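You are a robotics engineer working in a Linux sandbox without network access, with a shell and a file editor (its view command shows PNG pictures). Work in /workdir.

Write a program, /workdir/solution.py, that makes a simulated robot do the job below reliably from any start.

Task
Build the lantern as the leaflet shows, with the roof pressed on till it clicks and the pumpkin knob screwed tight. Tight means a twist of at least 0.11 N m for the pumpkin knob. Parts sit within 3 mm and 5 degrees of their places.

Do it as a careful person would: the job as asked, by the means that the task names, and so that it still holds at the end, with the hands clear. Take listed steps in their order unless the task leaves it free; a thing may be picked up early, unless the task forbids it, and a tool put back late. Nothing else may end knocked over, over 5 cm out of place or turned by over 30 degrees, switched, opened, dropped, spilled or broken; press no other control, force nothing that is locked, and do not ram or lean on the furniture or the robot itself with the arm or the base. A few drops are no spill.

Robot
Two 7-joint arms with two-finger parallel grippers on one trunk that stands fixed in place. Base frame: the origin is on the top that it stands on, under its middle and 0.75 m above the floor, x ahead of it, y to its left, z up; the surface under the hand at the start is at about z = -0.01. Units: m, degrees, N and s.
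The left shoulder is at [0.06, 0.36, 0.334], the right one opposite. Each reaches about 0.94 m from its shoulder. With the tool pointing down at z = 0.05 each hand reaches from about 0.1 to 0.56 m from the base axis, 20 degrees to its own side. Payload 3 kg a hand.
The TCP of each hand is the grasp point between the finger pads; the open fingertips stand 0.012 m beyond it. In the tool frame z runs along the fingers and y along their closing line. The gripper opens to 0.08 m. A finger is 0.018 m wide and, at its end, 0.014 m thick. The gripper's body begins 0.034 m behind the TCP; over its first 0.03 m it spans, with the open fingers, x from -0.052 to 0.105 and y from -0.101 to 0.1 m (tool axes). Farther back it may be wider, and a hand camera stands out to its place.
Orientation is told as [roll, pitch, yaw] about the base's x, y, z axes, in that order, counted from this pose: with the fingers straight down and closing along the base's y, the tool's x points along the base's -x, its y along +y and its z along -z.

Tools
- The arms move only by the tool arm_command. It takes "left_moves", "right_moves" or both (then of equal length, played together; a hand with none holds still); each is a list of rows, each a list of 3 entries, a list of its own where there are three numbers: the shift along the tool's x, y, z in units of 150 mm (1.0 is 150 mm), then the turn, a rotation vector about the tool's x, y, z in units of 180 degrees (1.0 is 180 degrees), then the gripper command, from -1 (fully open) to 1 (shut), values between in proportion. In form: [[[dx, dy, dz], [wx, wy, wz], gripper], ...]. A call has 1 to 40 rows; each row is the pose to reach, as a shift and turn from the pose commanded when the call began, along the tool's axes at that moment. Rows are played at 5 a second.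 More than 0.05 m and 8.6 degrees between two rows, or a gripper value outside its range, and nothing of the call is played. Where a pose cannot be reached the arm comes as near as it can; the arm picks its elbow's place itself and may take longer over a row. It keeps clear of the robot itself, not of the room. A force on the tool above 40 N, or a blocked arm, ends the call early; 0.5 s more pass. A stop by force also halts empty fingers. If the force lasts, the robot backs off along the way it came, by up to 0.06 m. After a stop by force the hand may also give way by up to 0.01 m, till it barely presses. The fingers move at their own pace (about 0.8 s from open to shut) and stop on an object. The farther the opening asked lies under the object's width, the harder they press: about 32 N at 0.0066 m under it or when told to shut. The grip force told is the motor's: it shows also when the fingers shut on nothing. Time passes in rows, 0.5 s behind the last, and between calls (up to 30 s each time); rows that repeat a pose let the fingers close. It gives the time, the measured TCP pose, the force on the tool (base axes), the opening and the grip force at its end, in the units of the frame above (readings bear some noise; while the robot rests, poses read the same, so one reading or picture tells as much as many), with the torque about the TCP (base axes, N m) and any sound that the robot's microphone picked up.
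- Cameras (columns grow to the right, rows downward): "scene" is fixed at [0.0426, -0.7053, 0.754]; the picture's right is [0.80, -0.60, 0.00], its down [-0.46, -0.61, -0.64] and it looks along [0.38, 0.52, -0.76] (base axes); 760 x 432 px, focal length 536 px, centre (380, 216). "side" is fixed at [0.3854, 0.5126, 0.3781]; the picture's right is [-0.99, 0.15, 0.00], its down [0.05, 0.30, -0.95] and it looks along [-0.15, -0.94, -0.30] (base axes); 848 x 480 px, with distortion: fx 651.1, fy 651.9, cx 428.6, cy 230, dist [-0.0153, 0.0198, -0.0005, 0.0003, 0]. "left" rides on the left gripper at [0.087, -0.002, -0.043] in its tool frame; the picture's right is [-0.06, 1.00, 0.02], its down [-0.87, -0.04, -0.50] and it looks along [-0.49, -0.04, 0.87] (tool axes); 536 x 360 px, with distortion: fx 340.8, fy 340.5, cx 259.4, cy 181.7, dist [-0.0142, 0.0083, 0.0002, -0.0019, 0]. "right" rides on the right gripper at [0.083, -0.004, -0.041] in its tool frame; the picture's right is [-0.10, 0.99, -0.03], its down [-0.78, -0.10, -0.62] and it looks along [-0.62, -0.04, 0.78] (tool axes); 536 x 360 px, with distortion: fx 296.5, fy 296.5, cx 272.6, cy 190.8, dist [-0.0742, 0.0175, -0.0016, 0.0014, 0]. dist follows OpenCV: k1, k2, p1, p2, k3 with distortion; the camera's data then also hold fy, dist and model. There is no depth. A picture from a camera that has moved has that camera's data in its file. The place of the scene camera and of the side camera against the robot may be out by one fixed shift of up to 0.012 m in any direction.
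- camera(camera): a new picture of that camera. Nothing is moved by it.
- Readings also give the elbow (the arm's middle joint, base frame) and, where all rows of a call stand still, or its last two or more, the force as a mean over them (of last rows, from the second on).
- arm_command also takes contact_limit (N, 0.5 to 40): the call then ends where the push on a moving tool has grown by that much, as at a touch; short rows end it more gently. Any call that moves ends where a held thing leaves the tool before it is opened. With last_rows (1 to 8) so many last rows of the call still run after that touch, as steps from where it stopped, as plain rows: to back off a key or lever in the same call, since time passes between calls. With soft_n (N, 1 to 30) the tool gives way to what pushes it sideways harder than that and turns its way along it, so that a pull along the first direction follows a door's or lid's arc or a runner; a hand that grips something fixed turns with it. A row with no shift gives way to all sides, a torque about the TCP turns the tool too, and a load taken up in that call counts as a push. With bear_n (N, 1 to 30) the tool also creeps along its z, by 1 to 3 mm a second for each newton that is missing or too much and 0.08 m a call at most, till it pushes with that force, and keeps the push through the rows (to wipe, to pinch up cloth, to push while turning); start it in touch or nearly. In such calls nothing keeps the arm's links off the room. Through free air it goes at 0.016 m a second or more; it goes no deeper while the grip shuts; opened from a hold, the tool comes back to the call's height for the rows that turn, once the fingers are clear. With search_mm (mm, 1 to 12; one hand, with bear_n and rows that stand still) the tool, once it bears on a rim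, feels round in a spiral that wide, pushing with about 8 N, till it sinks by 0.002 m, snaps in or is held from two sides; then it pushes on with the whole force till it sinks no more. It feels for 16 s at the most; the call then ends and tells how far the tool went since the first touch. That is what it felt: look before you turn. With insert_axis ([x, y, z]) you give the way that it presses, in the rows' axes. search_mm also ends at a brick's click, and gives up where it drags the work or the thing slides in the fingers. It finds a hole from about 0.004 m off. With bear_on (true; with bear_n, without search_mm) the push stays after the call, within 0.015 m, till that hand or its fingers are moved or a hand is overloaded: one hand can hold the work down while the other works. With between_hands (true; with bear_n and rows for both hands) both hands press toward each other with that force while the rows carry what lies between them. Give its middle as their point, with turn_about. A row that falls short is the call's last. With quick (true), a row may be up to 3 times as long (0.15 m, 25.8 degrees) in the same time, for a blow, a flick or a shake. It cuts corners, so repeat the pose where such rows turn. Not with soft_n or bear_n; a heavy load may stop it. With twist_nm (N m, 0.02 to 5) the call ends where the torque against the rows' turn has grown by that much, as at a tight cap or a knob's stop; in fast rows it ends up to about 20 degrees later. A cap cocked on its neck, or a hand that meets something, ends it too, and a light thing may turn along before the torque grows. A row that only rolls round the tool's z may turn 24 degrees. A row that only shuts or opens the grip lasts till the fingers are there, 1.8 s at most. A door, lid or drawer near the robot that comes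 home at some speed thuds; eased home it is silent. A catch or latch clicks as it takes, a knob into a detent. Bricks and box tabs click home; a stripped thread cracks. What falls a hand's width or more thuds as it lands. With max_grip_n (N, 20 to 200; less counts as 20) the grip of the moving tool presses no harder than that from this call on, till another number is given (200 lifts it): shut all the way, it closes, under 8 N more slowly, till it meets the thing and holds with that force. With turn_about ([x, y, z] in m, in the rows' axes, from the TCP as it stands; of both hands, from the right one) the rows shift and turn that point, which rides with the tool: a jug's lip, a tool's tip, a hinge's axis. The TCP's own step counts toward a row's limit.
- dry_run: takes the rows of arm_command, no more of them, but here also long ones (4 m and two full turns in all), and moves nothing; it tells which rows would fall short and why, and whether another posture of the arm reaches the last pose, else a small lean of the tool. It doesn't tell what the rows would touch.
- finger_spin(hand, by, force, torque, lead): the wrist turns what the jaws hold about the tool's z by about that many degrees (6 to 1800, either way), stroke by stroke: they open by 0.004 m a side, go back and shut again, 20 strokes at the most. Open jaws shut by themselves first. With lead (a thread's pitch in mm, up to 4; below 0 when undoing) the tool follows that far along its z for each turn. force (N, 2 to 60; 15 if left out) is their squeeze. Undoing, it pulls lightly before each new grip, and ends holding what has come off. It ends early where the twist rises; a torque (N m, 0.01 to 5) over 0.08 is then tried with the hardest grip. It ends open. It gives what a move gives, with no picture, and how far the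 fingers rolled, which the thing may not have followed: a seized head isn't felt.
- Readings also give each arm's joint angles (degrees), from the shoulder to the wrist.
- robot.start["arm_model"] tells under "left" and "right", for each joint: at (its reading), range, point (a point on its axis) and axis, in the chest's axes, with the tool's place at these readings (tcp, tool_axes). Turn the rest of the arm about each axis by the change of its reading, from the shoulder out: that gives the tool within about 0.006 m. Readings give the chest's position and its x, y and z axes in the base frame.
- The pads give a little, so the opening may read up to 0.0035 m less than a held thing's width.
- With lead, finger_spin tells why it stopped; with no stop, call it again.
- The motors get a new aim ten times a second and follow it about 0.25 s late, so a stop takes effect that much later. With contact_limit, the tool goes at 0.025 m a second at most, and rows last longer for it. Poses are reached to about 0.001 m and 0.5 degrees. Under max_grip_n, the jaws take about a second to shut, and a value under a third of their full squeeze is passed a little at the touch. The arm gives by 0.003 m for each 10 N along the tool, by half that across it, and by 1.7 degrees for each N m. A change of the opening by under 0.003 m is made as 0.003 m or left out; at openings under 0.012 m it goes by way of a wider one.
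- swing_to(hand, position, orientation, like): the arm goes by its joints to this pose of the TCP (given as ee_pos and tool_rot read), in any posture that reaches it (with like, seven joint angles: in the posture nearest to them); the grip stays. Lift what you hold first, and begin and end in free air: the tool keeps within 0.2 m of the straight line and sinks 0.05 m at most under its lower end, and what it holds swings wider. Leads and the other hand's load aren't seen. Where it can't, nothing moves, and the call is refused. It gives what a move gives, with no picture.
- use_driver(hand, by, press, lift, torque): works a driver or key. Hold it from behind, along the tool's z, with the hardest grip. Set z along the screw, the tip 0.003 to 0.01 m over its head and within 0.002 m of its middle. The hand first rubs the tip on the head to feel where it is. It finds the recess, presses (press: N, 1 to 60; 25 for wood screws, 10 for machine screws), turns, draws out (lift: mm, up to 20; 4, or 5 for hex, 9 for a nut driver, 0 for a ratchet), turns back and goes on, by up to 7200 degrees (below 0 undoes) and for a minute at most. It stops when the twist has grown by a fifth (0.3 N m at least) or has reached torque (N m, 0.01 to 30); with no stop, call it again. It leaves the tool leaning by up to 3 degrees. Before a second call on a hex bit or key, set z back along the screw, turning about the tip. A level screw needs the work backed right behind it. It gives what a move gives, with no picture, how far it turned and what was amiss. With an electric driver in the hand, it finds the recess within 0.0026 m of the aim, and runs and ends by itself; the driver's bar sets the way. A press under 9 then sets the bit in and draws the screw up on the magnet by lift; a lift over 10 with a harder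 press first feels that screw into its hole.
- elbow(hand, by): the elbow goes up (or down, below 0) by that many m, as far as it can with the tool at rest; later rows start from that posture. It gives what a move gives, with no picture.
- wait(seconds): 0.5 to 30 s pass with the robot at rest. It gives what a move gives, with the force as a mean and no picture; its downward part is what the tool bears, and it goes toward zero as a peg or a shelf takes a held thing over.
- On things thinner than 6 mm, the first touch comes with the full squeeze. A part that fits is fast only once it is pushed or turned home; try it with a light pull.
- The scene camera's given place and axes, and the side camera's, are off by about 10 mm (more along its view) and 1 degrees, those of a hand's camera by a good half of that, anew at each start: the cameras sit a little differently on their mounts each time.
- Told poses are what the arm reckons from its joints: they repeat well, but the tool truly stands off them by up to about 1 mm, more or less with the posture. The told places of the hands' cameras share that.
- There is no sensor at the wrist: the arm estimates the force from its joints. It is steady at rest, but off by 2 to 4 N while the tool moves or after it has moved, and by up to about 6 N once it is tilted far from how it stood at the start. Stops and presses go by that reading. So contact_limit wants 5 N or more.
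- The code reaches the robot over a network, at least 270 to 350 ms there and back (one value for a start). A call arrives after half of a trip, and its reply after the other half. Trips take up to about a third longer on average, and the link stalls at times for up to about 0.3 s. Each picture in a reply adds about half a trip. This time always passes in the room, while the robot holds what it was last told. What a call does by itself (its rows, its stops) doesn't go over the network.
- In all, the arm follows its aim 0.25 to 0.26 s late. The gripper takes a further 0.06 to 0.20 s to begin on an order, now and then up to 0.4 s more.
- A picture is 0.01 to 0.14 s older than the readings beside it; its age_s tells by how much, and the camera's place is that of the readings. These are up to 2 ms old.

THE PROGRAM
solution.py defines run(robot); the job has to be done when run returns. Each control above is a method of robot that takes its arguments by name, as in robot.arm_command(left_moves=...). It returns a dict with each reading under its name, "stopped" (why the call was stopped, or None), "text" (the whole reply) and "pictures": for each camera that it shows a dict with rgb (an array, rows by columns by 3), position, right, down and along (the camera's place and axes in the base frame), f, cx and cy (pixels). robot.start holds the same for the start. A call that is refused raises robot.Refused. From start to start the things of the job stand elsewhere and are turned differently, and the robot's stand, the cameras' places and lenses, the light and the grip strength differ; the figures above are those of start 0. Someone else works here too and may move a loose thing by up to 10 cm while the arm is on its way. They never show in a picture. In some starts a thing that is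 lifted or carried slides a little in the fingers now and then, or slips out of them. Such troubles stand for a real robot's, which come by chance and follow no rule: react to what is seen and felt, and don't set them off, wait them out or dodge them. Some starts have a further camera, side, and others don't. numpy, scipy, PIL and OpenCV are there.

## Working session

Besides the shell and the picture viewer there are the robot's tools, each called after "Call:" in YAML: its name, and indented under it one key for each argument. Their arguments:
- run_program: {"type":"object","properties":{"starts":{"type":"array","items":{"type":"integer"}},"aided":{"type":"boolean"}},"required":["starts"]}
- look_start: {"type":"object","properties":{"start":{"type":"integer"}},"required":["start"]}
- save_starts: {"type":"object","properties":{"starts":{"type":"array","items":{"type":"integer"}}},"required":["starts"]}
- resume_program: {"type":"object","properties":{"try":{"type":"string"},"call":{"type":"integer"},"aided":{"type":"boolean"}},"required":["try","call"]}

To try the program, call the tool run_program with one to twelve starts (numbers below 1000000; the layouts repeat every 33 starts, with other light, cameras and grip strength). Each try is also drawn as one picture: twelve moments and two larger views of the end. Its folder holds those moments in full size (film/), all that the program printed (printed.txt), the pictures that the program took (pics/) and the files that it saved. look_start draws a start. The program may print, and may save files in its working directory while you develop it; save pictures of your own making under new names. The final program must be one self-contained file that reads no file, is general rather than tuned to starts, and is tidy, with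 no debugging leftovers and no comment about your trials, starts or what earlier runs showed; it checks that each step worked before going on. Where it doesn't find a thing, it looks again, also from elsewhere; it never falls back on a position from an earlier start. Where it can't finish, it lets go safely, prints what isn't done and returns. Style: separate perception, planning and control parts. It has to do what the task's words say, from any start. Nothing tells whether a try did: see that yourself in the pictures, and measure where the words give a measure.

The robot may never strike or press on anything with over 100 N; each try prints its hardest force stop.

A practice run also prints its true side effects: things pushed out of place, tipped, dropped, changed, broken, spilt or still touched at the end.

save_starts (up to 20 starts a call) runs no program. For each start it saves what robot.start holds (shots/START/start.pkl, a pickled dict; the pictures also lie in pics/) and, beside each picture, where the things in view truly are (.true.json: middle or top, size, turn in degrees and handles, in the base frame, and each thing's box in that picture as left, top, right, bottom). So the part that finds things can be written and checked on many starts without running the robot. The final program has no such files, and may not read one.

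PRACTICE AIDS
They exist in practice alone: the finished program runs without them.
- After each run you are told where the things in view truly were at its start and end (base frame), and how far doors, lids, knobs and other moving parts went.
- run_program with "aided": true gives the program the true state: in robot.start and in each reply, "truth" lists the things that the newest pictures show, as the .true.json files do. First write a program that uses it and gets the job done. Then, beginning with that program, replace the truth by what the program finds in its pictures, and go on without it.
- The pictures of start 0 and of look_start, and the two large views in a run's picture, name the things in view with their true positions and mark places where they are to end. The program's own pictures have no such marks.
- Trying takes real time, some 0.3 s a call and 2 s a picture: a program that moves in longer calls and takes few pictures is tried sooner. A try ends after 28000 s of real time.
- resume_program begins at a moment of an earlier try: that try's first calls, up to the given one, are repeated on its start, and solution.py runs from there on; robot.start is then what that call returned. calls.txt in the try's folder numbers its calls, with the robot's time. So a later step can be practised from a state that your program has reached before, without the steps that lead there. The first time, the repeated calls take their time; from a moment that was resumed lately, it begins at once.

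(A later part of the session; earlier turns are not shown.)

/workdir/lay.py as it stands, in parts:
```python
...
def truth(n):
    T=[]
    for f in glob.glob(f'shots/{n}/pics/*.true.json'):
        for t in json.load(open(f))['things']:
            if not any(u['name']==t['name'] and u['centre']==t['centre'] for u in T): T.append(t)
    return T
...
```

```bash
cd /workdir && cat src/26_relief.py src/28_scene.py src/30_space.py
```

```text
def texture(view):
    """The picture at half size with its shading taken out."""
    small = cv2.pyrDown(view.light) ** (1 / GAMMA)
    return small - cv2.GaussianBlur(small, (0, 0), 3)


def stereo_points(belief, view, partners, levels):
    """The view's edges in space, where two partner views agree on their height."""
    def pooled(a, b):
        return cv2.blur(cv2.transform(a * b, np.ones((1, 3))), (7, 7))

    camera, pixels, own = belief.camera(view), view.grid(2), texture(view)
    half, energy = np.diag([0.5, 0.5, 1.0]), pooled(own, own)
    rays = camera[:3, :3] @ np.linalg.inv(half @ view.lens)
    match = np.zeros((len(partners) + 1, len(levels)) + own.shape[:2], np.float32)
    for k, partner in enumerate(partners):
        there, image = belief.camera(partner), texture(partner)
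        for i, z in enumerate(levels):
            plane = np.eye(3) + np.outer(camera[:3, 3] - there[:3, 3], UP) / (z - camera[2, 3])
            moved = cv2.warpPerspective(image, half @ partner.lens @ there[:3, :3].T @ plane @ rays,
                                        own.shape[1::-1], flags=cv2.INTER_LINEAR | cv2.WARP_INVERSE_MAP)
            match[k, i] = 2 * pooled(own, moved) / (energy + pooled(moved, moved) + 0.001)
    match = np.sort(match, axis=0)[-2:].mean(0)
    heights, top = levels[match.argmax(0)], match.max(0)
    rival = np.where(abs(levels[:, None, None] - heights) > 0.025, match, -1).max(0)
    slope = np.sqrt((np.array(np.gradient(own, axis=(0, 1))) ** 2).sum((0, 3)))
    free = sample(cv2.erode(view.robot_depth, np.ones((5, 5))), pixels / view.COARSE, cv2.INTER_NEAREST) > 1
    sure = (top > 0.7) & (rival < top - 0.15) & free & (slope > 0.4 * cv2.dilate(slope, np.ones((11, 11))))
    return view.on_level(camera, pixels[sure], heights[sure, None])


def find_board(points, level, rng):
    """The largest leaning board among the points: (points on all of its face, which points it explains)."""
    trios = points[rng.integers(len(points), size=(600, 1)).repeat(3, 1)]
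    trios[:, 1:] = points[cKDTree(points).query(trios[:, 1:] + rng.normal(0, 0.06, (600, 2, 3)))[1]]
    normals = unit(np.cross(trios[:, 1] - trios[:, 0], trios[:, 2] - trios[:, 0]))
    close = abs(points @ normals.T - (normals * trios[:, 0]).sum(1)) < 0.004
    on = close[:, (close.sum(0) * (abs(abs(normals[:, 2]) - 0.6) < 0.15)).argmax()]
    for _ in range(3):
        if on.sum() < 80:
            return None
        middle = points[on].mean(0)
        normal = np.linalg.svd(points[on] - middle, full_matrices=False)[2][2]
        across = unit(np.cross(normal, UP))
        side, off = (points - middle) @ across, abs((points - middle) @ normal)
        marks = np.sort(side[off < 0.005])
        run = max(np.split(marks, np.flatnonzero(np.diff(marks) > 0.07) + 1), key=len)
        on = (off < 0.005) & (side >= run[0]) & (side <= run[-1])
    nearby = (off < 0.02) & (side > run[0] - 0.01) & (side < run[-1] + 0.01)
    if np.ptp(run) < 0.1 or on.sum() < 0.6 * nearby.sum() or abs(normal[2]) > 0.8:
        return None
    rise = np.cross(normal, across)
    sides, heights = np.meshgrid(np.arange(run[0], run[-1], 0.008), np.arange(level, TALLEST, 0.007))
    face = middle + sides.reshape(-1, 1) * across + (heights.reshape(-1, 1) - middle[2]) * rise / rise[2]
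    return face, nearby


def thinned(points, cell):
    return points[np.unique(np.round(points / cell), axis=0, return_index=True)[1]]


def map_clutter(belief, views, robot_balls, rng):
    """Points on all that stands on the table besides the parts and the robot.

    Leaflets are completed to their full height. Other things count as twice as tall
    as they are seen to be, since thin rods on top of them may have been missed.
    """
    level = belief.place("table")[2, 3]
    levels = level + 0.5 - 1 / np.linspace(1 / 0.51, 1 / (0.5 - TALLEST), 90)
    points = np.vstack([stereo_points(belief, view, [v for v in views[max(k - 2, 0):k + 3]
                                                     if v is not view and v.hand == view.hand], levels)
                        for k, view in enumerate(views)])
    points = points[points[:, 2] > level + 0.007]
    points = points[cKDTree(points).query(points, 12)[0][:, -1] < 0.012]
    points = thinned(points, 0.005)
    points = points[between(np.pad(points, ((0, 0), (0, 1)))[:, None], robot_balls) > 0.025]
    for part in belief.parts():
        local = apply(inverse(belief.place(part)), points)
        points = points[((local < SHAPES[part].low - 0.018) | (local > SHAPES[part].high + 0.018)).any(1)]
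    faces = []
    while len(points) > 150 and (board := find_board(points, level, rng)):
        faces.append(board[0])
        points = points[~board[1]]
    columns = [points + np.outer(points[:, 2] - level, UP) * share for share in np.linspace(-0.5, 1, 7)]
    return np.vstack(faces + [thinned(np.vstack(columns), 0.008)])


class Scene:
    """What is known about the table: where the parts are and what else stands there."""

    STANCE = spread(0.5, 0.5, 0.5, 0.08, 0.08, 0.08)

    def __init__(self):
        self.belief, self.stances, self.serial = Belief(), {}, itertools.count()
        self.clutter = np.zeros((0, 3))
        self.belief.put("table", None, pose((0, 0, -0.005)), spread(0, 0, 8))
        for hand in HANDS:
            self.belief.put(hand, None, pose(), spread(4, 4, 5, 0.5, 0.5, 0.5))

    def level(self):
        return self.belief.place("table")[2, 3]

    def stand(self, hand, q, told):
        """Notes a hand's posture. The error of its told pose changes as far as the posture does."""
        belief, node = self.belief, next(self.serial)
        if hand in self.stances:
            old, old_q, old_told = self.stances[hand]
            share = np.exp(-np.linalg.norm(q - old_q) / (200 * DEG) - 0.005)
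            error = inverse(old_told) @ belief.poses[old]
            kept = nudge(share * np.append(error[:3, 3], rot_log(error[:3, :3])))
            belief.put(node, None, told @ kept, self.STANCE * np.sqrt(1 - share ** 2))
            belief.inherit(node, old, share)
            belief.parents = {child: node if parent == old else parent for child, parent in belief.parents.items()}
        else:
            belief.put(node, None, told, self.STANCE)
        self.stances[hand] = node, q, told
        return node

    def forget_old_stances(self):
        current = [stance[0] for stance in self.stances.values()]
        for node in [node for node in self.belief.poses if isinstance(node, int) and node not in current]:
            self.belief.drop(node)

    def obstacles(self, without=()):
        """Points on everything, but for the given nodes and what they carry."""
        belief = self.belief
        return np.vstack([self.clutter] + [apply(belief.place(part), SHAPES[part].skin) for part in belief.parts()
                                           if not set(belief.chain(part)) & set(without)])


# ======================================================================================
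# PLANNING
# ======================================================================================

def crowding(room, least, plenty):
    """A cost that is 0 with plenty of room, 1 with the least, and infinite below that."""
    return np.where(room < least, np.inf, ramp(room, plenty, least) ** 2)


def best_of_each(index, cost, count):
    """Positions of the cheapest finite entries for each value of the index."""
    order = np.lexsort((cost, index))
    rank = np.arange(len(order)) - np.searchsorted(index[order], index[order])
    return order[(rank < count) & np.isfinite(cost[order])]


def joint_steps(start, end, step=3 * DEG):
    return np.linspace(start, end, int(abs(end - start).max() / step) + 2)


class Space:
    """Where one arm can go, with the given balls on its tool, among points and fixed balls."""

    PLENTY = 0.04

    def __init__(self, arm, tool_balls, points, level, fixed_balls):
        self.arm, self.tool_balls, self.level, self.fixed = arm, tool_balls, level, fixed_balls
        self.tree = cKDTree(points, balanced_tree=False)
        self.top = points[:, 2].max(initial=level)

    def room(self, balls):
        """The least gap between each set of balls and the table with the things on it."""
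        gaps = np.minimum(balls[..., 2] - balls[..., 3] - self.level, self.PLENTY)
        low = balls[..., 2] - balls[..., 3] < self.top + self.PLENTY
        for chosen in (low & (balls[..., 3] < 0.025), low & (balls[..., 3] >= 0.025)):
            if chosen.any():
                near = balls[chosen]
                distance = self.tree.query(near[:, :3], eps=0.02,
                                           distance_upper_bound=near[:, 3].max() + self.PLENTY)[0]
                gaps[chosen] = np.minimum(gaps[chosen], distance - near[:, 3])
        return gaps.min(-1)

    def hand_room(self, tools):
        return self.room(carried(tools, self.tool_balls))

    def arm_room(self, q):
        """The gap between the links and everything else, and between the hand and the robot."""
        balls = self.arm.balls(q)
        shoulder, forearm, links = balls[..., :7, :], balls[..., 20:, :], balls[..., 7:26, :]
        return np.min([self.room(links), between(balls[..., 7:, :], self.fixed), between(forearm, shoulder),
                       between(balls[..., 15:, :], self.arm.foot),
                       (np.minimum(balls[..., :2] - FENCE[0], FENCE[1] - balls[..., :2])
                        - balls[..., 3:]).min((-1, -2))], axis=0)

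    def awkwardness(self, q, roll=0.0):
        """The cost of a posture by itself; the last joint is to have that much roll to spare."""
        margins = np.minimum(q - self.arm.low, self.arm.high - q)
        margins[..., 6] -= roll
        return (crowding(margins, 3 * DEG, 20 * DEG).sum(-1) + crowding(-q[..., 3], 33 * DEG, 60 * DEG)
                + 0.25 * (q[..., 2] ** 2 + q[..., 4] ** 2))

    def reach(self, tracks, roll=0.0):
        """The cost of each track of tool poses, and the postures along it."""
        crowded = 2 * crowding(self.hand_room(tracks).min(1), 0.003, 0.025)
        live = np.flatnonzero(np.isfinite(crowded))
        index, q = self.arm.solve(tracks[live, -1])
        eased = best_of_each(index, abs(q[:, 4]), 1)
        q = np.vstack([q, self.arm.untwisted(q[eased], tracks[live[index[eased]], -1])])
        index, cost = live[np.append(index, index[eased])], self.awkwardness(q, roll)
        postures = np.repeat(q[:, None], tracks.shape[1], axis=1)
        for k in reversed(range(tracks.shape[1])):
            kept = best_of_each(index, cost, 24 if k == tracks.shape[1] - 1 else 6)
            index, cost, postures = index[kept], cost[kept], postures[kept]
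            q, reached = self.arm.follow(postures[:, k], tracks[index, k])
            here = self.awkwardness(q, roll) + crowding(self.arm_room(q), 0.012, self.PLENTY)
            postures[:, :k + 1], cost = q[:, None], np.maximum(cost, np.where(reached, here, np.inf))
        kept = best_of_each(index, cost, 1)
        costs, best = np.full(len(tracks), np.inf), np.zeros(tracks.shape[:2] + (7,))
        costs[index[kept]], best[index[kept]] = cost[kept], postures[kept]
        return costs + crowded, best

    def swing_room(self, q):
        return np.minimum(self.arm_room(q), self.hand_room(self.arm.tool(q)))

    def route(self, start, goal, rng):
        """Postures to swing through, ending with the goal; None where no way is found."""
        ends = np.array([start, goal])
        end_rooms = self.swing_room(ends) - 0.002

        def clear(q):
            away = np.linalg.norm(q[:, None] - ends, axis=2)
            return self.swing_room(q) >= np.minimum((end_rooms + 0.03 * away).min(1), 0.025)

        def joined(a, b):
            q = joint_steps(a, b)
            return bool(clear(q[len(q) // 8::len(q) // 4 + 1]).all() and clear(q).all())

        if joined(start, goal):
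            return [goal]
        low, high = self.arm.low + 10 * DEG, self.arm.high - 10 * DEG
        high[3] = -45 * DEG
        outbound, inbound = [], []
        for scatter in (10, 15, 20, 25, 30, 40, 50, 60):
            stops = start + rng.random((60, 1)) * (goal - start) + rng.normal(0, scatter * DEG, (60, 7))
            stops = stops.clip(low, high)
            stops = stops[clear(stops)]
            for stop in sorted(stops, key=lambda q: np.linalg.norm(q - ends, axis=1).sum()):
                leaves, arrives = joined(start, stop), joined(stop, goal)
                if leaves and arrives:
                    return [stop, goal]
                pairs = [(stop, q) for q in inbound[-8:]] * leaves + [(q, stop) for q in outbound[-8:]] * arrives
                for pair in pairs:
                    if joined(*pair):
                        return [*pair, goal]
                outbound += [stop] * leaves
                inbound += [stop] * arrives
        return None


def looking(eyes, target, downs):
    """Camera poses at the eyes that face the target, with the picture's down as near as can be to downs."""
    along = unit(target - eyes)
    right = unit(np.cross(downs, along))
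    return pose(eyes, np.stack([right, np.cross(along, right), along], axis=-1))


def survey_poses(arm):
    """Tool poses on a zigzag round the arm's foot, from the middle outward, looking down."""
    bearings = arm.outward * np.linspace(-75, 93, 13) * DEG
    radial = turn(2, bearings)[:, :, 0]
    outer = (np.arange(len(bearings)) % 2)[:, None]
    foot = arm.shoulder * (1, 1, 0)
    eyes, targets = foot + (0.26 + 0.07 * outer) * radial + 0.48 * UP, foot + (0.29 + 0.24 * outer) * radial
    over_table = (targets[:, 1] > TABLE[0, 1]) & (targets[:, 1] < TABLE[1, 1])
    return looking(eyes, targets, radial)[over_table] @ inverse(arm.bracket)
```

```bash
cd /workdir && cat src/32_planner.py src/40_rig.py exp/s1.py exp/dev.py t5.py lib.py lay.py mk
```

```text
# height: of the TCP on the part; width: of the part there; opening: of the fingers round it;
# tilts: of the hand that are allowed; lift: over its seat while it is carried; entry: how deep it goes in.
Handling = namedtuple("Handling", "height width opening tilts lift entry")
HANDLING = {"candle": Handling(0.046, 0.038, 0.054, (0, 15, 30, 45, 60), 0.095, RING_TOP - FLOOR),
            "roof": Handling(0.047, 0.035, 0.052, (0, 10, 20), 0.04, POST_TOP - ROOF_SEAT),
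            "knob": Handling(0.0165, 0.03, 0.046, (0, 15, 30, 45), 0.04, STUD_TOP - BOSS_TOP),
            **dict.fromkeys(PANES, Handling(0.065, 0.003, 0.02, (0, 10, 20, 30), 0.1, POST_TOP - FLOOR))}
APPROACH = 0.085

Move = namedtuple("Move", "cost hand grasp place postures")


def grasps(name):
    """Tool poses in the part's frame, as (tilts, turns, 4, 4), and the cost of each tilt."""
    handling = HANDLING[name]
    tilts = np.unique(np.outer(handling.tilts, (-1, 1)))[:, None] * DEG
    turns = np.linspace(0, 2 * np.pi, 2 if name in PANES else 24, endpoint=False)
    heights = handling.height + (0 if name in PANES else 0.006) * np.sin(abs(tilts))
    return (pose(heights[..., None] * UP, turn(2, turns) @ turn(1, tilts) @ TOOL_DOWN),
            0.3 * (tilts != 0) + (tilts / tilts.max()) ** 2)


def standing(place):
    """The pose of a part that leans a little, once it is pushed upright."""
    return upright(*apply(place, 0.005 * UP) - 0.005 * UP, yaw_of(place))


def alike(name, place):
    """The poses in which the part looks the same as in this one."""
    return place @ pose(rot=turn(2, np.linspace(0, 2 * np.pi, SYMMETRY[name], endpoint=False)))


class Planner:
    """Chooses hands, grasps, postures and points of view."""

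    def __init__(self, arms, scene):
        self.arms, self.scene = arms, scene
        shapes = np.array([(0, -25, 0, -115, 0, 95, 0), (0, -10, 0, -50, 0, 80, 0)]) * DEG
        self.parks = {hand: np.array([shape + np.eye(7)[0] * arm.outward * bearing * DEG
                                      for shape in shapes for bearing in (0, 25, 50, 75, 100)])
                      for hand, arm in arms.items()}

    def space(self, hand, opening, other_q=None, without=(), load=np.zeros((0, 4))):
        """The room for one arm; with no posture given, the other arm is expected to make way."""
        arm, neighbour = self.arms[hand], self.arms[other(hand)]
        fixed = [MAST, neighbour.foot] + ([] if other_q is None else [neighbour.balls(other_q).reshape(-1, 4)])
        points = np.vstack([self.scene.obstacles(without), arm.plate, neighbour.plate])
        level = self.scene.level() if len(self.scene.clutter) else TALLEST
        return Space(arm, np.vstack([arm.gripper(opening), load]), points, level, np.vstack(fixed))

    def park_room(self, hand, postures):
        """The gap between these postures of the hand's arm and each resting posture of the other."""
        resting = self.arms[other(hand)].balls(self.parks[other(hand)])
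        balls = self.arms[hand].balls(postures)
        return np.stack([between(balls, park).min(-1) for park in resting], -1)

    def _reach(self, hand, space, tracks, roll=0.0):
        costs, postures = space.reach(tracks.reshape((-1,) + tracks.shape[-3:]), roll)
        live = np.isfinite(costs)
        costs[live] += crowding(self.park_room(hand, postures[live]).max(-1), 0.025, 0.07)
        return costs.reshape(tracks.shape[:-3]), postures.reshape(tracks.shape[:-2] + (7,))

    def picks(self, hand, name, tools):
        """Costs and postures for taking the part with these tool poses; the first posture hovers."""
        handling = HANDLING[name]
        track = [tools @ pose(-APPROACH * UP), shifted(tools, handling.lift * UP),
                 shifted(tools, handling.lift / 3 * UP), tools @ pose(-APPROACH / 3 * UP), tools]
        return self._reach(hand, self.space(hand, handling.opening, without=[name]), np.stack(track, -3))

    def placings(self, hand, name, tools, final):
        """Costs and postures for lowering the part with these tool poses; the first posture hovers."""
        handling = HANDLING[name]
        track = [shifted(tools, share * handling.lift * UP) for share in (1, 0.4, 0)]
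        screwed = final and name == "knob"
        costs, postures = self._reach(hand, self.space(hand, handling.width + 0.01, without=[name]),
                                      np.stack(track, -3), screwed * 70 * DEG)
        if final and name in ("roof", "knob"):
            costs = costs + np.where(tools[..., 2, 2] < -np.cos(7 * DEG), 0, np.inf if screwed else 3)
        return costs, postures

    def transfers(self, hand, name, source, goal, final):
        """The best ways for one hand to take the part so that it can set it down at the goal."""
        holds, tilt_costs = grasps(name)
        costs, postures = self.picks(hand, name, source @ holds)
        usable = np.isfinite(costs).any(1)
        if not usable.any():
            return []
        ends = self.placings(hand, name, goal @ holds[usable], final)[0]
        costs[usable] += np.tile(ends.reshape(len(ends), SYMMETRY[name], -1).min(1), SYMMETRY[name])
        return [Move(costs[k] + tilt_costs[k[0], 0], hand, holds[k], goal, postures[k])
                for k in zip(*np.nonzero(np.isfinite(costs)))]

    def free_spots(self, name, count):
        """Places where the part could stand clear of everything, within reach of both arms."""
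        spots = table_grid([(0.1, -0.45), (0.46, 0.3)], 0.01, self.scene.level()).reshape(-1, 3)
        bodies = np.vstack([MAST[:7]] + [arm.foot for arm in self.arms.values()])
        points = np.vstack([self.scene.obstacles([name])] + [arm.plate for arm in self.arms.values()])
        room = np.minimum(cKDTree(points[:, :2]).query(spots[:, :2])[0],
                          (np.linalg.norm(spots[:, None, :2] - bodies[:, :2], axis=2) - bodies[:, 3]).min(1))
        room -= np.linalg.norm(SHAPES[name].skin[:, :2], axis=1).max()
        reaches = np.array([np.linalg.norm((spots - arm.shoulder)[:, :2], axis=1) for arm in self.arms.values()])
        cost = (crowding(room, 0.01, 0.07) + crowding(reaches.min(0), 0.2, 0.34)
                + crowding(-reaches.max(0), -0.79, -0.68))
        chosen = []
        while len(chosen) < count and np.isfinite(cost).any():
            chosen.append(spots[cost.argmin()])
            cost[np.linalg.norm(spots - chosen[-1], axis=1) < 0.07] = np.inf
        return [pose(spot) for spot in chosen]

    def fetch(self, name, seat, may_relay):
        """Ways to take the part, best first. Where that is easier, it goes to a free spot first."""
        source = standing(self.scene.belief.place(name))
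        moves = [move for hand in HANDS for move in self.transfers(hand, name, source, seat, True)]
        if name not in PANES and all(may_relay and move.cost > 4 for move in moves):
            for spot in self.free_spots(name, 4):
                onward = min((move.cost for hand in HANDS for move in self.transfers(hand, name, spot, seat, True)),
                             default=np.inf)
                moves += [move._replace(cost=move.cost + onward + 2) for hand in HANDS if onward < np.inf
                          for move in self.transfers(hand, name, source, spot, False)]
        return sorted(moves, key=lambda move: move.cost)

    def set_down(self, hand, name, grasp, place, final):
        """The best way to bring the held part to the place, or None."""
        goals = alike(name, place)
        costs, postures = self.placings(hand, name, goals @ grasp, final)
        best = costs.argmin()
        return Move(costs[best], hand, grasp, goals[best], postures[best]) if costs[best] < np.inf else None


# ======================================================================================
# CONTROL
# ======================================================================================

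class Setback(Exception):
    """A step did not work out; another attempt may."""


class Rig:
    """The robot's calls, in poses and metres."""

    def __init__(self, robot):
        self.robot, self.reading = robot, robot.start
        self.arms = {hand: Arm(hand, robot.start) for hand in HANDS}
        self.aim = {hand: self.tool(hand) for hand in HANDS}
        self.opening = {hand: self.width(hand) for hand in HANDS}

    def tool(self, hand):
        return tool_pose(self.reading, hand)

    def joints(self, hand):
        return self.arms[hand].from_reading(self.reading[hand + "_joint angles"])

    def width(self, hand):
        return self.reading[hand + "_gripper_width"]

    def force(self, hand):
        return np.array(self.reading[hand + "_contact_force"])

    def twist(self, hand):
        return self.reading[hand + "_torque"][2]

    def balls(self):
        return np.vstack([MAST] + [rows for hand, arm in self.arms.items()
                                   for rows in (arm.foot, arm.balls(self.joints(hand), arm.gripper(self.width(hand))))])

    def rest(self, seconds=0.5):
        self.reading = self.robot.wait(seconds=seconds)

    def picture(self, hand):
        return self.robot.camera(camera=hand)["pictures"][hand]

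    def go(self, hand, *poses, step=0.02, hold=2, **options):
        """Moves the tool in straight lines through the poses. Returns why it stopped early, if it did."""
        here, rows = self.aim[hand], []
        axes, grip = self.tool(hand)[:3, :3], float(np.clip(1 - self.opening[hand] / 0.04, -1, 1))
        last = np.zeros(6)
        for target in poses:
            move = np.append((target[:3, 3] - here[:3, 3]) @ axes, rot_log(here[:3, :3].T @ target[:3, :3]))
            count = max(np.linalg.norm((move - last)[:3]) / step, np.linalg.norm((move - last)[3:]) / (8 * DEG))
            rows += list(np.linspace(last, move, int(count) + 2)[1:])
            last = move
        rows = [[(row[:3] / 0.15).tolist(), (row[3:] / np.pi).tolist(), grip] for row in rows + [last] * hold]
        try:
            self.reading = self.robot.arm_command(**{hand + "_moves": rows}, **options)
        except self.robot.Refused as refusal:
            raise Setback(f"a move was refused: {refusal}") from None
        stopped = self.reading["stopped"] or next((key for key in self.reading if "out of reach" in key), None)
        self.aim[hand] = self.tool(hand) if stopped else poses[-1]
        return stopped

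    def grip(self, hand, opening):
        self.opening[hand] = opening
        self.go(hand, self.aim[hand])

    def swing(self, hand, goal):
        """Moves the joints straight to the posture, in pieces short enough for the robot to accept."""
        arm, start = self.arms[hand], self.joints(hand)
        for q in np.linspace(start, goal, int(abs(goal - start)[:6].max() / (70 * DEG)) + 2)[1:]:
            tool = arm.tool(q)
            angles = Rotation.from_matrix(tool[:3, :3] @ TOOL_DOWN).as_euler("xyz", degrees=True)
            try:
                self.reading = self.robot.swing_to(hand=hand, position=tool[:3, 3].tolist(),
                                                   orientation=angles.tolist(), like=arm.to_reading(q).tolist())
            except self.robot.Refused as refusal:
                raise Setback(f"a swing was refused: {refusal}") from None
            if self.reading["stopped"] or gap(self.tool(hand), tool)[0] > 0.02:
                self.aim[hand] = self.tool(hand)
                raise Setback(f"a swing fell short: {self.reading['stopped']}")
            self.aim[hand] = tool


def run(robot):
    rig=Rig(robot); rng=np.random.default_rng(0)
    for h in HANDS:
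        T=rig.tool(h); rig.go(h,shifted(T,UP*max(0.0,0.42-T[2,3])),step=.03,hold=0)
    def space(h):
        o=other(h); return Space(rig.arms[h],rig.arms[h].gripper(.08),np.zeros((0,3)),TALLEST,np.vstack([MAST,rig.arms[o].foot,rig.arms[o].balls(rig.joints(o))]))
    def travel(h,q):
        for s in space(h).route(rig.joints(h),q,rng): rig.swing(h,s)
    c,Q=space('left').reach(survey_poses(rig.arms['left'])[:,None]); travel('left',Q[-1,0])
    for h,d in(('right',1),('left',-1)):
        c,Q=space(h).reach(survey_poses(rig.arms[h])[::d,None]); print(c)
        for q in Q[np.isfinite(c),0]:
            travel(h,q); rig.rest(); rig.picture(h)


import pickle, time, traceback
np.set_printoptions(suppress=True,linewidth=220,precision=4)
class Spy:
    def __init__(s,r):
        s.r=r; s.start=r.start; s.Refused=r.Refused; s.log=[('start',{},r.start)]; s.t0=time.process_time(); s.truth=r.start.get('truth')
    def __getattr__(s,n):
        def f(**k):
            try: r=getattr(s.r,n)(**k)
            except s.r.Refused as e:
                s.log.append((n,k,str(e))); print('  #',n,'REFUSED',str(e)[:300]); raise
            s.log.append((n,k,r)); h=k.get('hand') or k.get('camera') or ('left' if 'left_moves' in k else 'right' if 'right_moves' in k else None)
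            if r.get('truth'): s.truth=r['truth']
            extra={a:b for a,b in r.items() if not a.startswith(('left_','right_','chest','left joints','right joints')) and a not in('text','pictures','truth','time','stops so far') and b}
            if n=='camera': print('  #%d'%(len(s.log)-1),n,h,'cpu %.0f'%(time.process_time()-s.t0))
            elif n=='dry_run': print('  #%d'%(len(s.log)-1),n,h,extra)
            elif h: print('  #%d'%(len(s.log)-1),n,h,r['time'],r[h+'_ee_pos'],r[h+'_tool_rot'],'q',np.round(r[h+'_joint angles']).astype(int),('dq %.0f'%abs(np.subtract(k['like'],r[h+'_joint angles'])).max() if 'like' in k else ''),'F',r[h+'_contact_force'],r[h+'_torque'][2],'g',r[h+'_gripper_width'],r[h+'_gripper_force'],extra or '')
            elif extra: print('  #%d'%(len(s.log)-1),n,extra)
            return r
        return f
_run=run
def run(robot):
    global SPY
    SPY=Spy(robot)
    try: _run(SPY)
    except Exception: print('CRASH',traceback.format_exc())
    finally:
        for n,k,r in SPY.log:
            if isinstance(r,dict):
                for p in (r.get('pictures') or {}).values():
                    if p['rgb'].ndim==3: p['rgb']=cv2.imencode('.png',p['rgb'])[1].ravel()
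        pickle.dump(SPY.log,open('log.pkl','wb')); print(' '*4000)
import lib; from lib import *
def truth_scene(n):
    S=pickle.load(open(f'shots/{n}/start.pkl','rb')); T=truth(n); D={t['name']:t for t in T}
    sc=Scene(); z=D['lantern frame']['foot_top_z'][0]; b=sc.belief; b.poses['table']=pose((0,0,z))
    for k,v in TN.items():
        if v in D: b.put(k,'table',upright(*D[v]['centre'][:2],.007*(k in PANES),D[v]['yaw']*DEG),ON_TABLE)
    P=[]
    for t in T:
        if t['name'] in TN.values(): continue
        s=np.array(t['size'])/2; X=upright(*t['centre'][:2],z,t['yaw']*DEG)
        if 'leaflet' in t['name']: P.append(apply(X,[(x,-.0965-.004+h*.577,h) for x in np.arange(-.215,.215,.008) for h in np.arange(0,.28,.007)]))
        else: P.append(apply(X,block(0,(-s[0],s[0]),(-s[1],s[1]),(0,min(.165,2*(t['foot_top_z'][1]-z)))).skin(.008)))
    sc.clutter=np.vstack(P)
    return Planner({h:Arm(h,S) for h in HANDS},sc)
def desc(m):
    return '%s%.1f t%.0f q5=%.0f'%(m.hand[0].upper(),m.cost,np.degrees(np.arcsin(m.grasp[2,0])),m.postures[-1,4]/DEG)
def seat(name,first=0):
    if name in PANES: return pose(rot=turn(2,(first-list(PANES).index(name))*np.pi/2))@pose((0,SLOT,FLOOR))
    return pose((0,0,{'candle':FLOOR,'roof':ROOF_SEAT,'knob':ROOF_SEAT+BOSS_TOP}[name]))
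for n in map(int,sys.argv[1:]):
    pl=truth_scene(n); b=pl.scene.belief; t=time.time(); out=[]
    for name in ['candle',*PANES,'roof','knob']:
        G=b.place('frame')@seat(name); o=''
        for k in range(2):
            M=pl.fetch(name,G,k==0)
            if not M: o+='NONE'; break
            o+=desc(M[0])
            if M[0].place is G: break
            b.put(name,None,M[0].place,ON_TABLE); o+='>>'
        out.append(o.replace(' t0','').replace(' t-0','')); b.put(name,'frame',seat(name),ON_TABLE)
    print(n,'%.0fs'%(time.time()-t),' | '.join(out),flush=True)
import os; os.environ['OMP_NUM_THREADS']='1'; os.environ['OPENBLAS_NUM_THREADS']='1'
import glob,pickle,sys,time
for f in sorted(glob.glob('/workdir/src/*.py')): exec(compile(open(f).read(),f,'exec'))
from mont import mont
from lay import truth
np.set_printoptions(suppress=True,linewidth=220,precision=4)
def load(run):
    L=pickle.load(open(glob.glob(f'/workdir/runs/{int(run):03d}_*')[0]+'/log.pkl','rb'))
    for n,k,r in L:
        if isinstance(r,dict):
            for p in (r.get('pictures') or {}).values():
                if p['rgb'].ndim==1: p['rgb']=cv2.imdecode(p['rgb'],1)
    return L
def startno(run): return int(glob.glob(f'/workdir/runs/{int(run):03d}_*')[0].split('start')[1])
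def load(run):
    d=run if '/' in str(run) else sorted(glob.glob(f'/workdir/runs/*{run}'))[-1]
    L=pickle.load(open(d+'/log.pkl','rb'))
    for n,k,r in L:
        if isinstance(r,dict):
            for p in (r.get('pictures') or {}).values():
                if p['rgb'].ndim==1: p['rgb']=cv2.imdecode(p['rgb'],1)
    return L
TN={'frame':'lantern frame','roof':'lantern roof','candle':'battery candle','knob':'pumpkin knob','holder':'pane holder',**{k:k for k in PANES}}
class Fake:
    def __init__(s,st): s.start=st
def views_of(L,limit=99):
    rig=Rig(Fake(L[0][2])); sc=Scene(); V=[]; T={}
    for n,k,r in L[1:]:
        if not isinstance(r,dict): continue
        if 'left_ee_pos' in r: rig.reading=r
        if n=='camera':
            for t in r.get('truth') or []: T.setdefault(t['name'],t)
            h=k['camera']; V.append(View(r['pictures'][h],h,sc.stand(h,rig.joints(h),rig.tool(h)),rig.tool(h),rig.balls()))
            if len(V)>=limit: break
    return rig,sc,V,T
def draw(b,v,names=None,s=2):
    im=cv2.resize((v.light**(1/2.2)*150).clip(0,255).astype(np.uint8)[...,::-1],None,fx=s,fy=s,interpolation=cv2.INTER_CUBIC)
    for n in names or b.parts():
        if not in_view(b,v,n): continue
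        o=visible_outline(b,v,n)
        if not len(o[0]): continue
        r,w,_=edge_terms(b,v,n,o,2)
        for a,x,c in zip(v.project(b.camera(v),apply(b.place(n),o[0]))[0],r,w): cv2.circle(im,tuple((a*s+(s-1)/2).round().astype(int)),1,(0,255,0) if abs(x)<1.2 and c>.15 else (0,0,255),-1)
    return im
DEBUG=lambda *a: None
import pickle,json,glob,numpy as np,cv2
def truth(n):
    T=[]
    for f in glob.glob(f'shots/{n}/pics/*.true.json'):
        for t in json.load(open(f))['things']:
            if not any(u['name']==t['name'] and u['centre']==t['centre'] for u in T): T.append(t)
    return T
if __name__=='__main__':
    from mont import mont
    ims=[]
    for n in range(33):
        S=pickle.load(open(f'shots/{n}/start.pkl','rb'))
        im=np.full((230,440,3),255,np.uint8)
        f=lambda x,y:(int((0.75-y)*220),int((0.85-x)*220))
        for t in truth(n):
            a=np.radians(t['yaw']);c,s=np.cos(a),np.sin(a)
            P=np.array([f(t['centre'][0]+c*i*t['size'][0]/2-s*j*t['size'][1]/2,t['centre'][1]+s*i*t['size'][0]/2+c*j*t['size'][1]/2) for i,j in((1,1),(1,-1),(-1,-1),(-1,1))])
            col={'lantern frame':(0,0,0),'lantern roof':(255,0,0),'battery candle':(0,200,200),'pumpkin knob':(0,0,255),'pane holder':(0,160,0)}.get(t['name'])
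            if col: cv2.fillPoly(im,[P],col)
            else: cv2.polylines(im,[P],True,(150,150,150))
        for h,y in(('left',.36),('right',-.36)):
            cv2.circle(im,f(.06,y),16,(0,0,0)); cv2.drawMarker(im,f(*S[h+'_ee_pos'][:2]),(255,0,255),0,8)
        cv2.circle(im,f(0,0),12,(0,0,0))
        for c,p in S['pictures'].items():
            if c in('scene','side'): cv2.arrowedLine(im,f(*p['position'][:2]),f(*(np.array(p['position'])+.15*np.array(p['along']))[:2]),(0,128,255) if c=='scene' else (255,128,0))
        cv2.putText(im,str(n),(3,16),0,.6,(0,0,0)); ims.append(im)
        print(n,S['left_ee_pos'],S['left_tool_rot'],S['right_ee_pos'],[ (np.round(p['position'],2).tolist()) for c,p in S['pictures'].items() if c in('scene','side')])
    mont(ims,'v/a.png',4,440)
#!/bin/bash
# mk [extra files]: builds solution.py from src plus extras
cd /workdir; cat src/*.py "$@" > solution.py; python3 -m py_compile solution.py
```

```bash
cd /workdir && python3 lay.py | head -40; sed -i '/DEBUG(name, spot/d' src/24_search.py; python3 -c "
from lay import truth
for t in truth(1): print(t)
"
```

```text
0 [0.5898, -0.1193, 0.265] [0.0, 0.0, 0.0] [0.573, -0.3603, 0.2647] [[0.04, -0.71, 0.75], [0.39, 0.51, 0.38]]
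1 [0.6204, -0.0113, 0.3166] [0.0, 0.0, 0.0] [0.3613, -0.5145, 0.3036] [[0.12, 0.15, 0.95], [-0.25, -1.07, 0.5]]
2 [0.5578, 0.0487, 0.3016] [0.0, 0.0, 0.0] [0.4986, -0.4505, 0.283] [[0.21, -0.87, 0.59], [-0.58, 0.39, 0.58]]
3 [0.5555, -0.0684, 0.3519] [0.0, 0.0, 0.0] [0.4086, -0.5332, 0.2553] [[-0.01, 0.33, 0.7], [0.52, 0.48, 0.46]]
4 [0.5796, -0.0793, 0.3418] [0.0, 0.0, 0.0] [0.4095, -0.5579, 0.2521] [[-0.19, 0.55, 0.87], [-0.08, -1.45, 0.52]]
5 [0.5861, -0.0317, 0.2556] [0.0, 0.1, 0.2] [0.3263, -0.4997, 0.319] [[0.49, 0.48, 0.66], [0.1, 0.07, 0.97]]
6 [0.4852, -0.0057, 0.3118] [0.0, -0.1, 0.0] [0.4238, -0.5308, 0.2543] [[-0.09, -0.86, 0.72], [0.58, -1.01, 0.49]]
7 [0.5571, -0.0566, 0.3243] [0.0, 0.0, 0.0] [0.4378, -0.4598, 0.3547] [[-0.08, 0.32, 0.55], [0.21, -0.97, 0.41]]
8 [0.5322, -0.0454, 0.3003] [0.0, -0.1, 0.0] [0.4629, -0.425, 0.2888] [[-0.22, 0.43, 0.95], [0.31, 0.54, 0.3]]
9 [0.5957, -0.0256, 0.2665] [0.0, 0.0, 0.0] [0.4647, -0.3807, 0.3228] [[0.15, -0.75, 0.72], [0.38, 0.59, 0.39]]
10 [0.5247, 0.0112, 0.2739] [0.0, 0.0, 0.0] [0.573, -0.36, 0.2736] [[0.06, -0.76, 0.68], [-0.34, -1.54, 0.62]]
11 [0.5544, 0.0768, 0.274] [0.0, 0.0, -0.1] [0.4671, -0.3667, 0.3419] [[0.2, 0.51, 0.59], [-0.02, -0.81, 0.37]]
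12 [0.5499, -0.1087, 0.2607] [0.0, -0.1, 0.0] [0.411, -0.456, 0.2937] [[0.09, 0.44, 1.04], [0.2, 0.49, 0.38]]
13 [0.6037, 0.0145, 0.3376] [0.0, 0.0, 0.0] [0.4155, -0.3304, 0.2866] [[-0.1, 0.31, 0.75], [0.15, -0.92, 0.35]]
14 [0.5554, -0.0718, 0.3291] [0.0, 0.0, 0.0] [0.4065, -0.5032, 0.2668] [[-0.07, 0.24, 0.73], [0.07, -0.92, 0.44]]
15 [0.5497, -0.0179, 0.3327] [0.0, 0.0, 0.0] [0.3834, -0.5164, 0.2474] [[0.08, 0.2, 0.86], [0.48, -1.07, 0.46]]
16 [0.561, -0.0603, 0.3264] [0.0, 0.1, -0.2] [0.37, -0.4649, 0.2539] [[0.61, 0.65, 0.87], [-0.04, -0.03, 0.96]]
17 [0.5832, -0.0472, 0.3373] [0.0, 0.0, 0.0] [0.0686, -0.7793, 0.3359] [[0.25, -0.99, 0.91], [-0.11, -1.2, 0.45]]
18 [0.5488, -0.1109, 0.2561] [0.0, 0.0, 0.0] [0.4587, -0.4907, 0.2981] [[-0.21, 0.32, 1.14], [0.46, 0.55, 0.35]]
19 [0.5473, -0.0917, 0.3031] [0.1, 0.0, 0.1] [0.3911, -0.5248, 0.3231] [[0.08, -0.77, 0.71], [-0.17, -1.25, 0.35]]
20 [0.4852, -0.012, 0.3046] [0.0, 0.0, 0.1] [0.3867, -0.518, 0.2575] [[-0.15, 0.3, 0.63], [0.03, -1.0, 0.5]]
21 [0.6801, 0.1296, 0.3441] [0.0, 0.0, 0.0] [0.5844, -0.3322, 0.266] [[-0.03, 0.34, 0.82], [0.42, 0.71, 0.46]]
22 [0.6087, -0.0541, 0.2825] [0.0, 0.0, 0.2] [0.4725, -0.4519, 0.2822] [[-0.07, 0.24, 0.79], [0.34, 0.58, 0.51]]
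23 [0.5342, -0.0302, 0.3411] [0.0, 0.0, 0.0] [0.4074, -0.5668, 0.2934] [[-0.09, -0.93, 0.75], [0.44, -1.49, 0.56]]
24 [0.4801, -0.0708, 0.3557] [-0.1, 0.0, -0.1] [0.367, -0.5293, 0.3057] [[-0.1, 0.26, 0.78], [0.28, 0.6, 0.31]]
25 [0.6175, -0.0842, 0.2973] [-0.1, -0.1, 0.0] [0.3353, -0.5147, 0.2598] [[-0.07, 0.18, 0.67], [-0.1, -0.88, 0.46]]
26 [0.3387, 0.3027, 0.3897] [-0.7, 4.0, -4.3] [0.3381, -0.3029, 0.3897] [[-0.6, 0.51, 1.54], [-0.4, 0.58, 0.44]]
27 [0.6286, -0.0279, 0.2559] [0.0, 0.0, 0.0] [0.4029, -0.4987, 0.3491] [[-0.1, 0.26, 0.74], [0.46, 0.59, 0.4]]
28 [0.5509, -0.0984, 0.3151] [-0.1, 0.0, 0.0] [0.4285, -0.5327, 0.3116] [[0.06, 0.14, 0.77], [0.23, -1.05, 0.35]]
29 [0.657, -0.0056, 0.3259] [0.0, 0.0, 0.0] [0.3598, -0.5, 0.2442] [[-0.09, 0.26, 0.84], [0.41, 0.62, 0.44]]
30 [0.5555, 0.0702, 0.3436] [0.0, 0.0, 0.0] [0.6945, -0.3599, 0.2405] [[-0.03, 0.18, 0.86], [0.4, -1.24, 0.65]]
31 [0.5585, -0.0776, 0.2681] [0.0, -0.1, 0.0] [0.3674, -0.5356, 0.2975] [[-0.09, 0.13, 0.79], [-0.03, -0.86, 0.5]]
32 [0.5578, -0.0488, 0.2822] [0.0, 0.0, 0.0] [0.3643, -0.3826, 0.317] [[-0.27, 0.45, 0.92], [0.02, -0.96, 0.43]]
{'name': 'lantern frame', 'centre': [0.362, -0.481, 0.042], 'size': [0.116, 0.116, 0.092], 'yaw': -85.0, 'tilt': 0, 'foot_top_z': [-0.004, 0.088], 'box': [440, 239, 551, 344]}
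{'name': 'battery candle', 'centre': [0.449, -0.59, 0.031], 'size': [0.038, 0.038, 0.071], 'yaw': -3.0, 'tilt': 0, 'foot_top_z': [-0.004, 0.067], 'box': [576, 283, 607, 332]}
{'name': 'orange pane', 'centre': [0.308, -0.336, 0.04], 'size': [0.089, 0.003, 0.077], 'yaw': 81.0, 'tilt': 3, 'foot_top_z': [0.002, 0.079], 'box': [390, 234, 421, 299]}
{'name': 'green pane', 'centre': [0.403, -0.351, 0.04], 'size': [0.089, 0.003, 0.077], 'yaw': 81.0, 'tilt': 3, 'foot_top_z': [0.002, 0.079], 'box': [442, 223, 474, 284]}
{'name': 'purple pane', 'centre': [0.444, -0.357, 0.04], 'size': [0.089, 0.003, 0.077], 'yaw': -99.0, 'tilt': 3, 'foot_top_z': [0.002, 0.079], 'box': [462, 218, 494, 267]}
{'name': 'yellow pane', 'centre': [0.353, -0.343, 0.04], 'size': [0.089, 0.003, 0.077], 'yaw': -99.0, 'tilt': 3, 'foot_top_z': [0.002, 0.079], 'box': [415, 228, 446, 284]}
{'name': 'lantern roof', 'centre': [0.182, -0.625, 0.027], 'size': [0.122, 0.122, 0.062], 'yaw': -23.0, 'tilt': 0, 'foot_top_z': [-0.004, 0.058], 'box': [408, 367, 542, 460]}
{'name': 'pumpkin knob', 'centre': [0.45, -0.464, 0.01], 'size': [0.031, 0.031, 0.029], 'yaw': 179.0, 'tilt': 0, 'foot_top_z': [-0.004, 0.025], 'box': [517, 277, 536, 297]}
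{'name': 'spider leaflet', 'centre': [0.618, 0.122, 0.128], 'size': [0.42, 0.193, 0.265], 'yaw': -86.0, 'tilt': 0, 'foot_top_z': [-0.004, 0.261], 'box': [308, 55, 473, 215]}
{'name': 'pane holder', 'centre': [0.378, -0.347, 0.005], 'size': [0.08, 0.176, 0.018], 'yaw': -99.0, 'tilt': 0, 'foot_top_z': [-0.004, 0.014], 'box': [385, 260, 501, 304]}
{'name': 'sweet dish', 'centre': [0.472, -0.059, 0.01], 'size': [0.104, 0.101, 0.029], 'yaw': 94.0, 'tilt': 0, 'foot_top_z': [-0.004, 0.025], 'box': [361, 196, 413, 223]}
{'name': 'lantern leaflet', 'centre': [0.632, -0.407, 0.128], 'size': [0.42, 0.193, 0.265], 'yaw': -92.0, 'tilt': 0, 'foot_top_z': [-0.004, 0.261], 'box': [457, 90, 720, 315]}
{'name': 'thumb knob', 'centre': [0.43, -0.143, 0.015], 'size': [0.028, 0.028, 0.039], 'yaw': 96.0, 'tilt': 0, 'foot_top_z': [-0.004, 0.035], 'box': [387, 214, 402, 237]}
{'name': 'green spider leg', 'centre': [0.373, -0.109, 0.028], 'size': [0.078, 0.008, 0.062], 'yaw': -86.0, 'tilt': 2, 'foot_top_z': [-0.004, 0.061], 'box': [348, 207, 375, 243]}
{'name': 'skeleton arm', 'centre': [0.329, -0.847, 0.091], 'size': [0.056, 0.015, 0.08], 'yaw': -86.0, 'tilt': 3, 'foot_top_z': [0.05, 0.133], 'box': [697, 359, 764, 409]}
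{'name': 'skeleton arm', 'centre': [0.285, -0.85, 0.091], 'size': [0.056, 0.015, 0.08], 'yaw': -86.0, 'tilt': 3, 'foot_top_z': [0.05, 0.133], 'box': [677, 378, 745, 429]}
```

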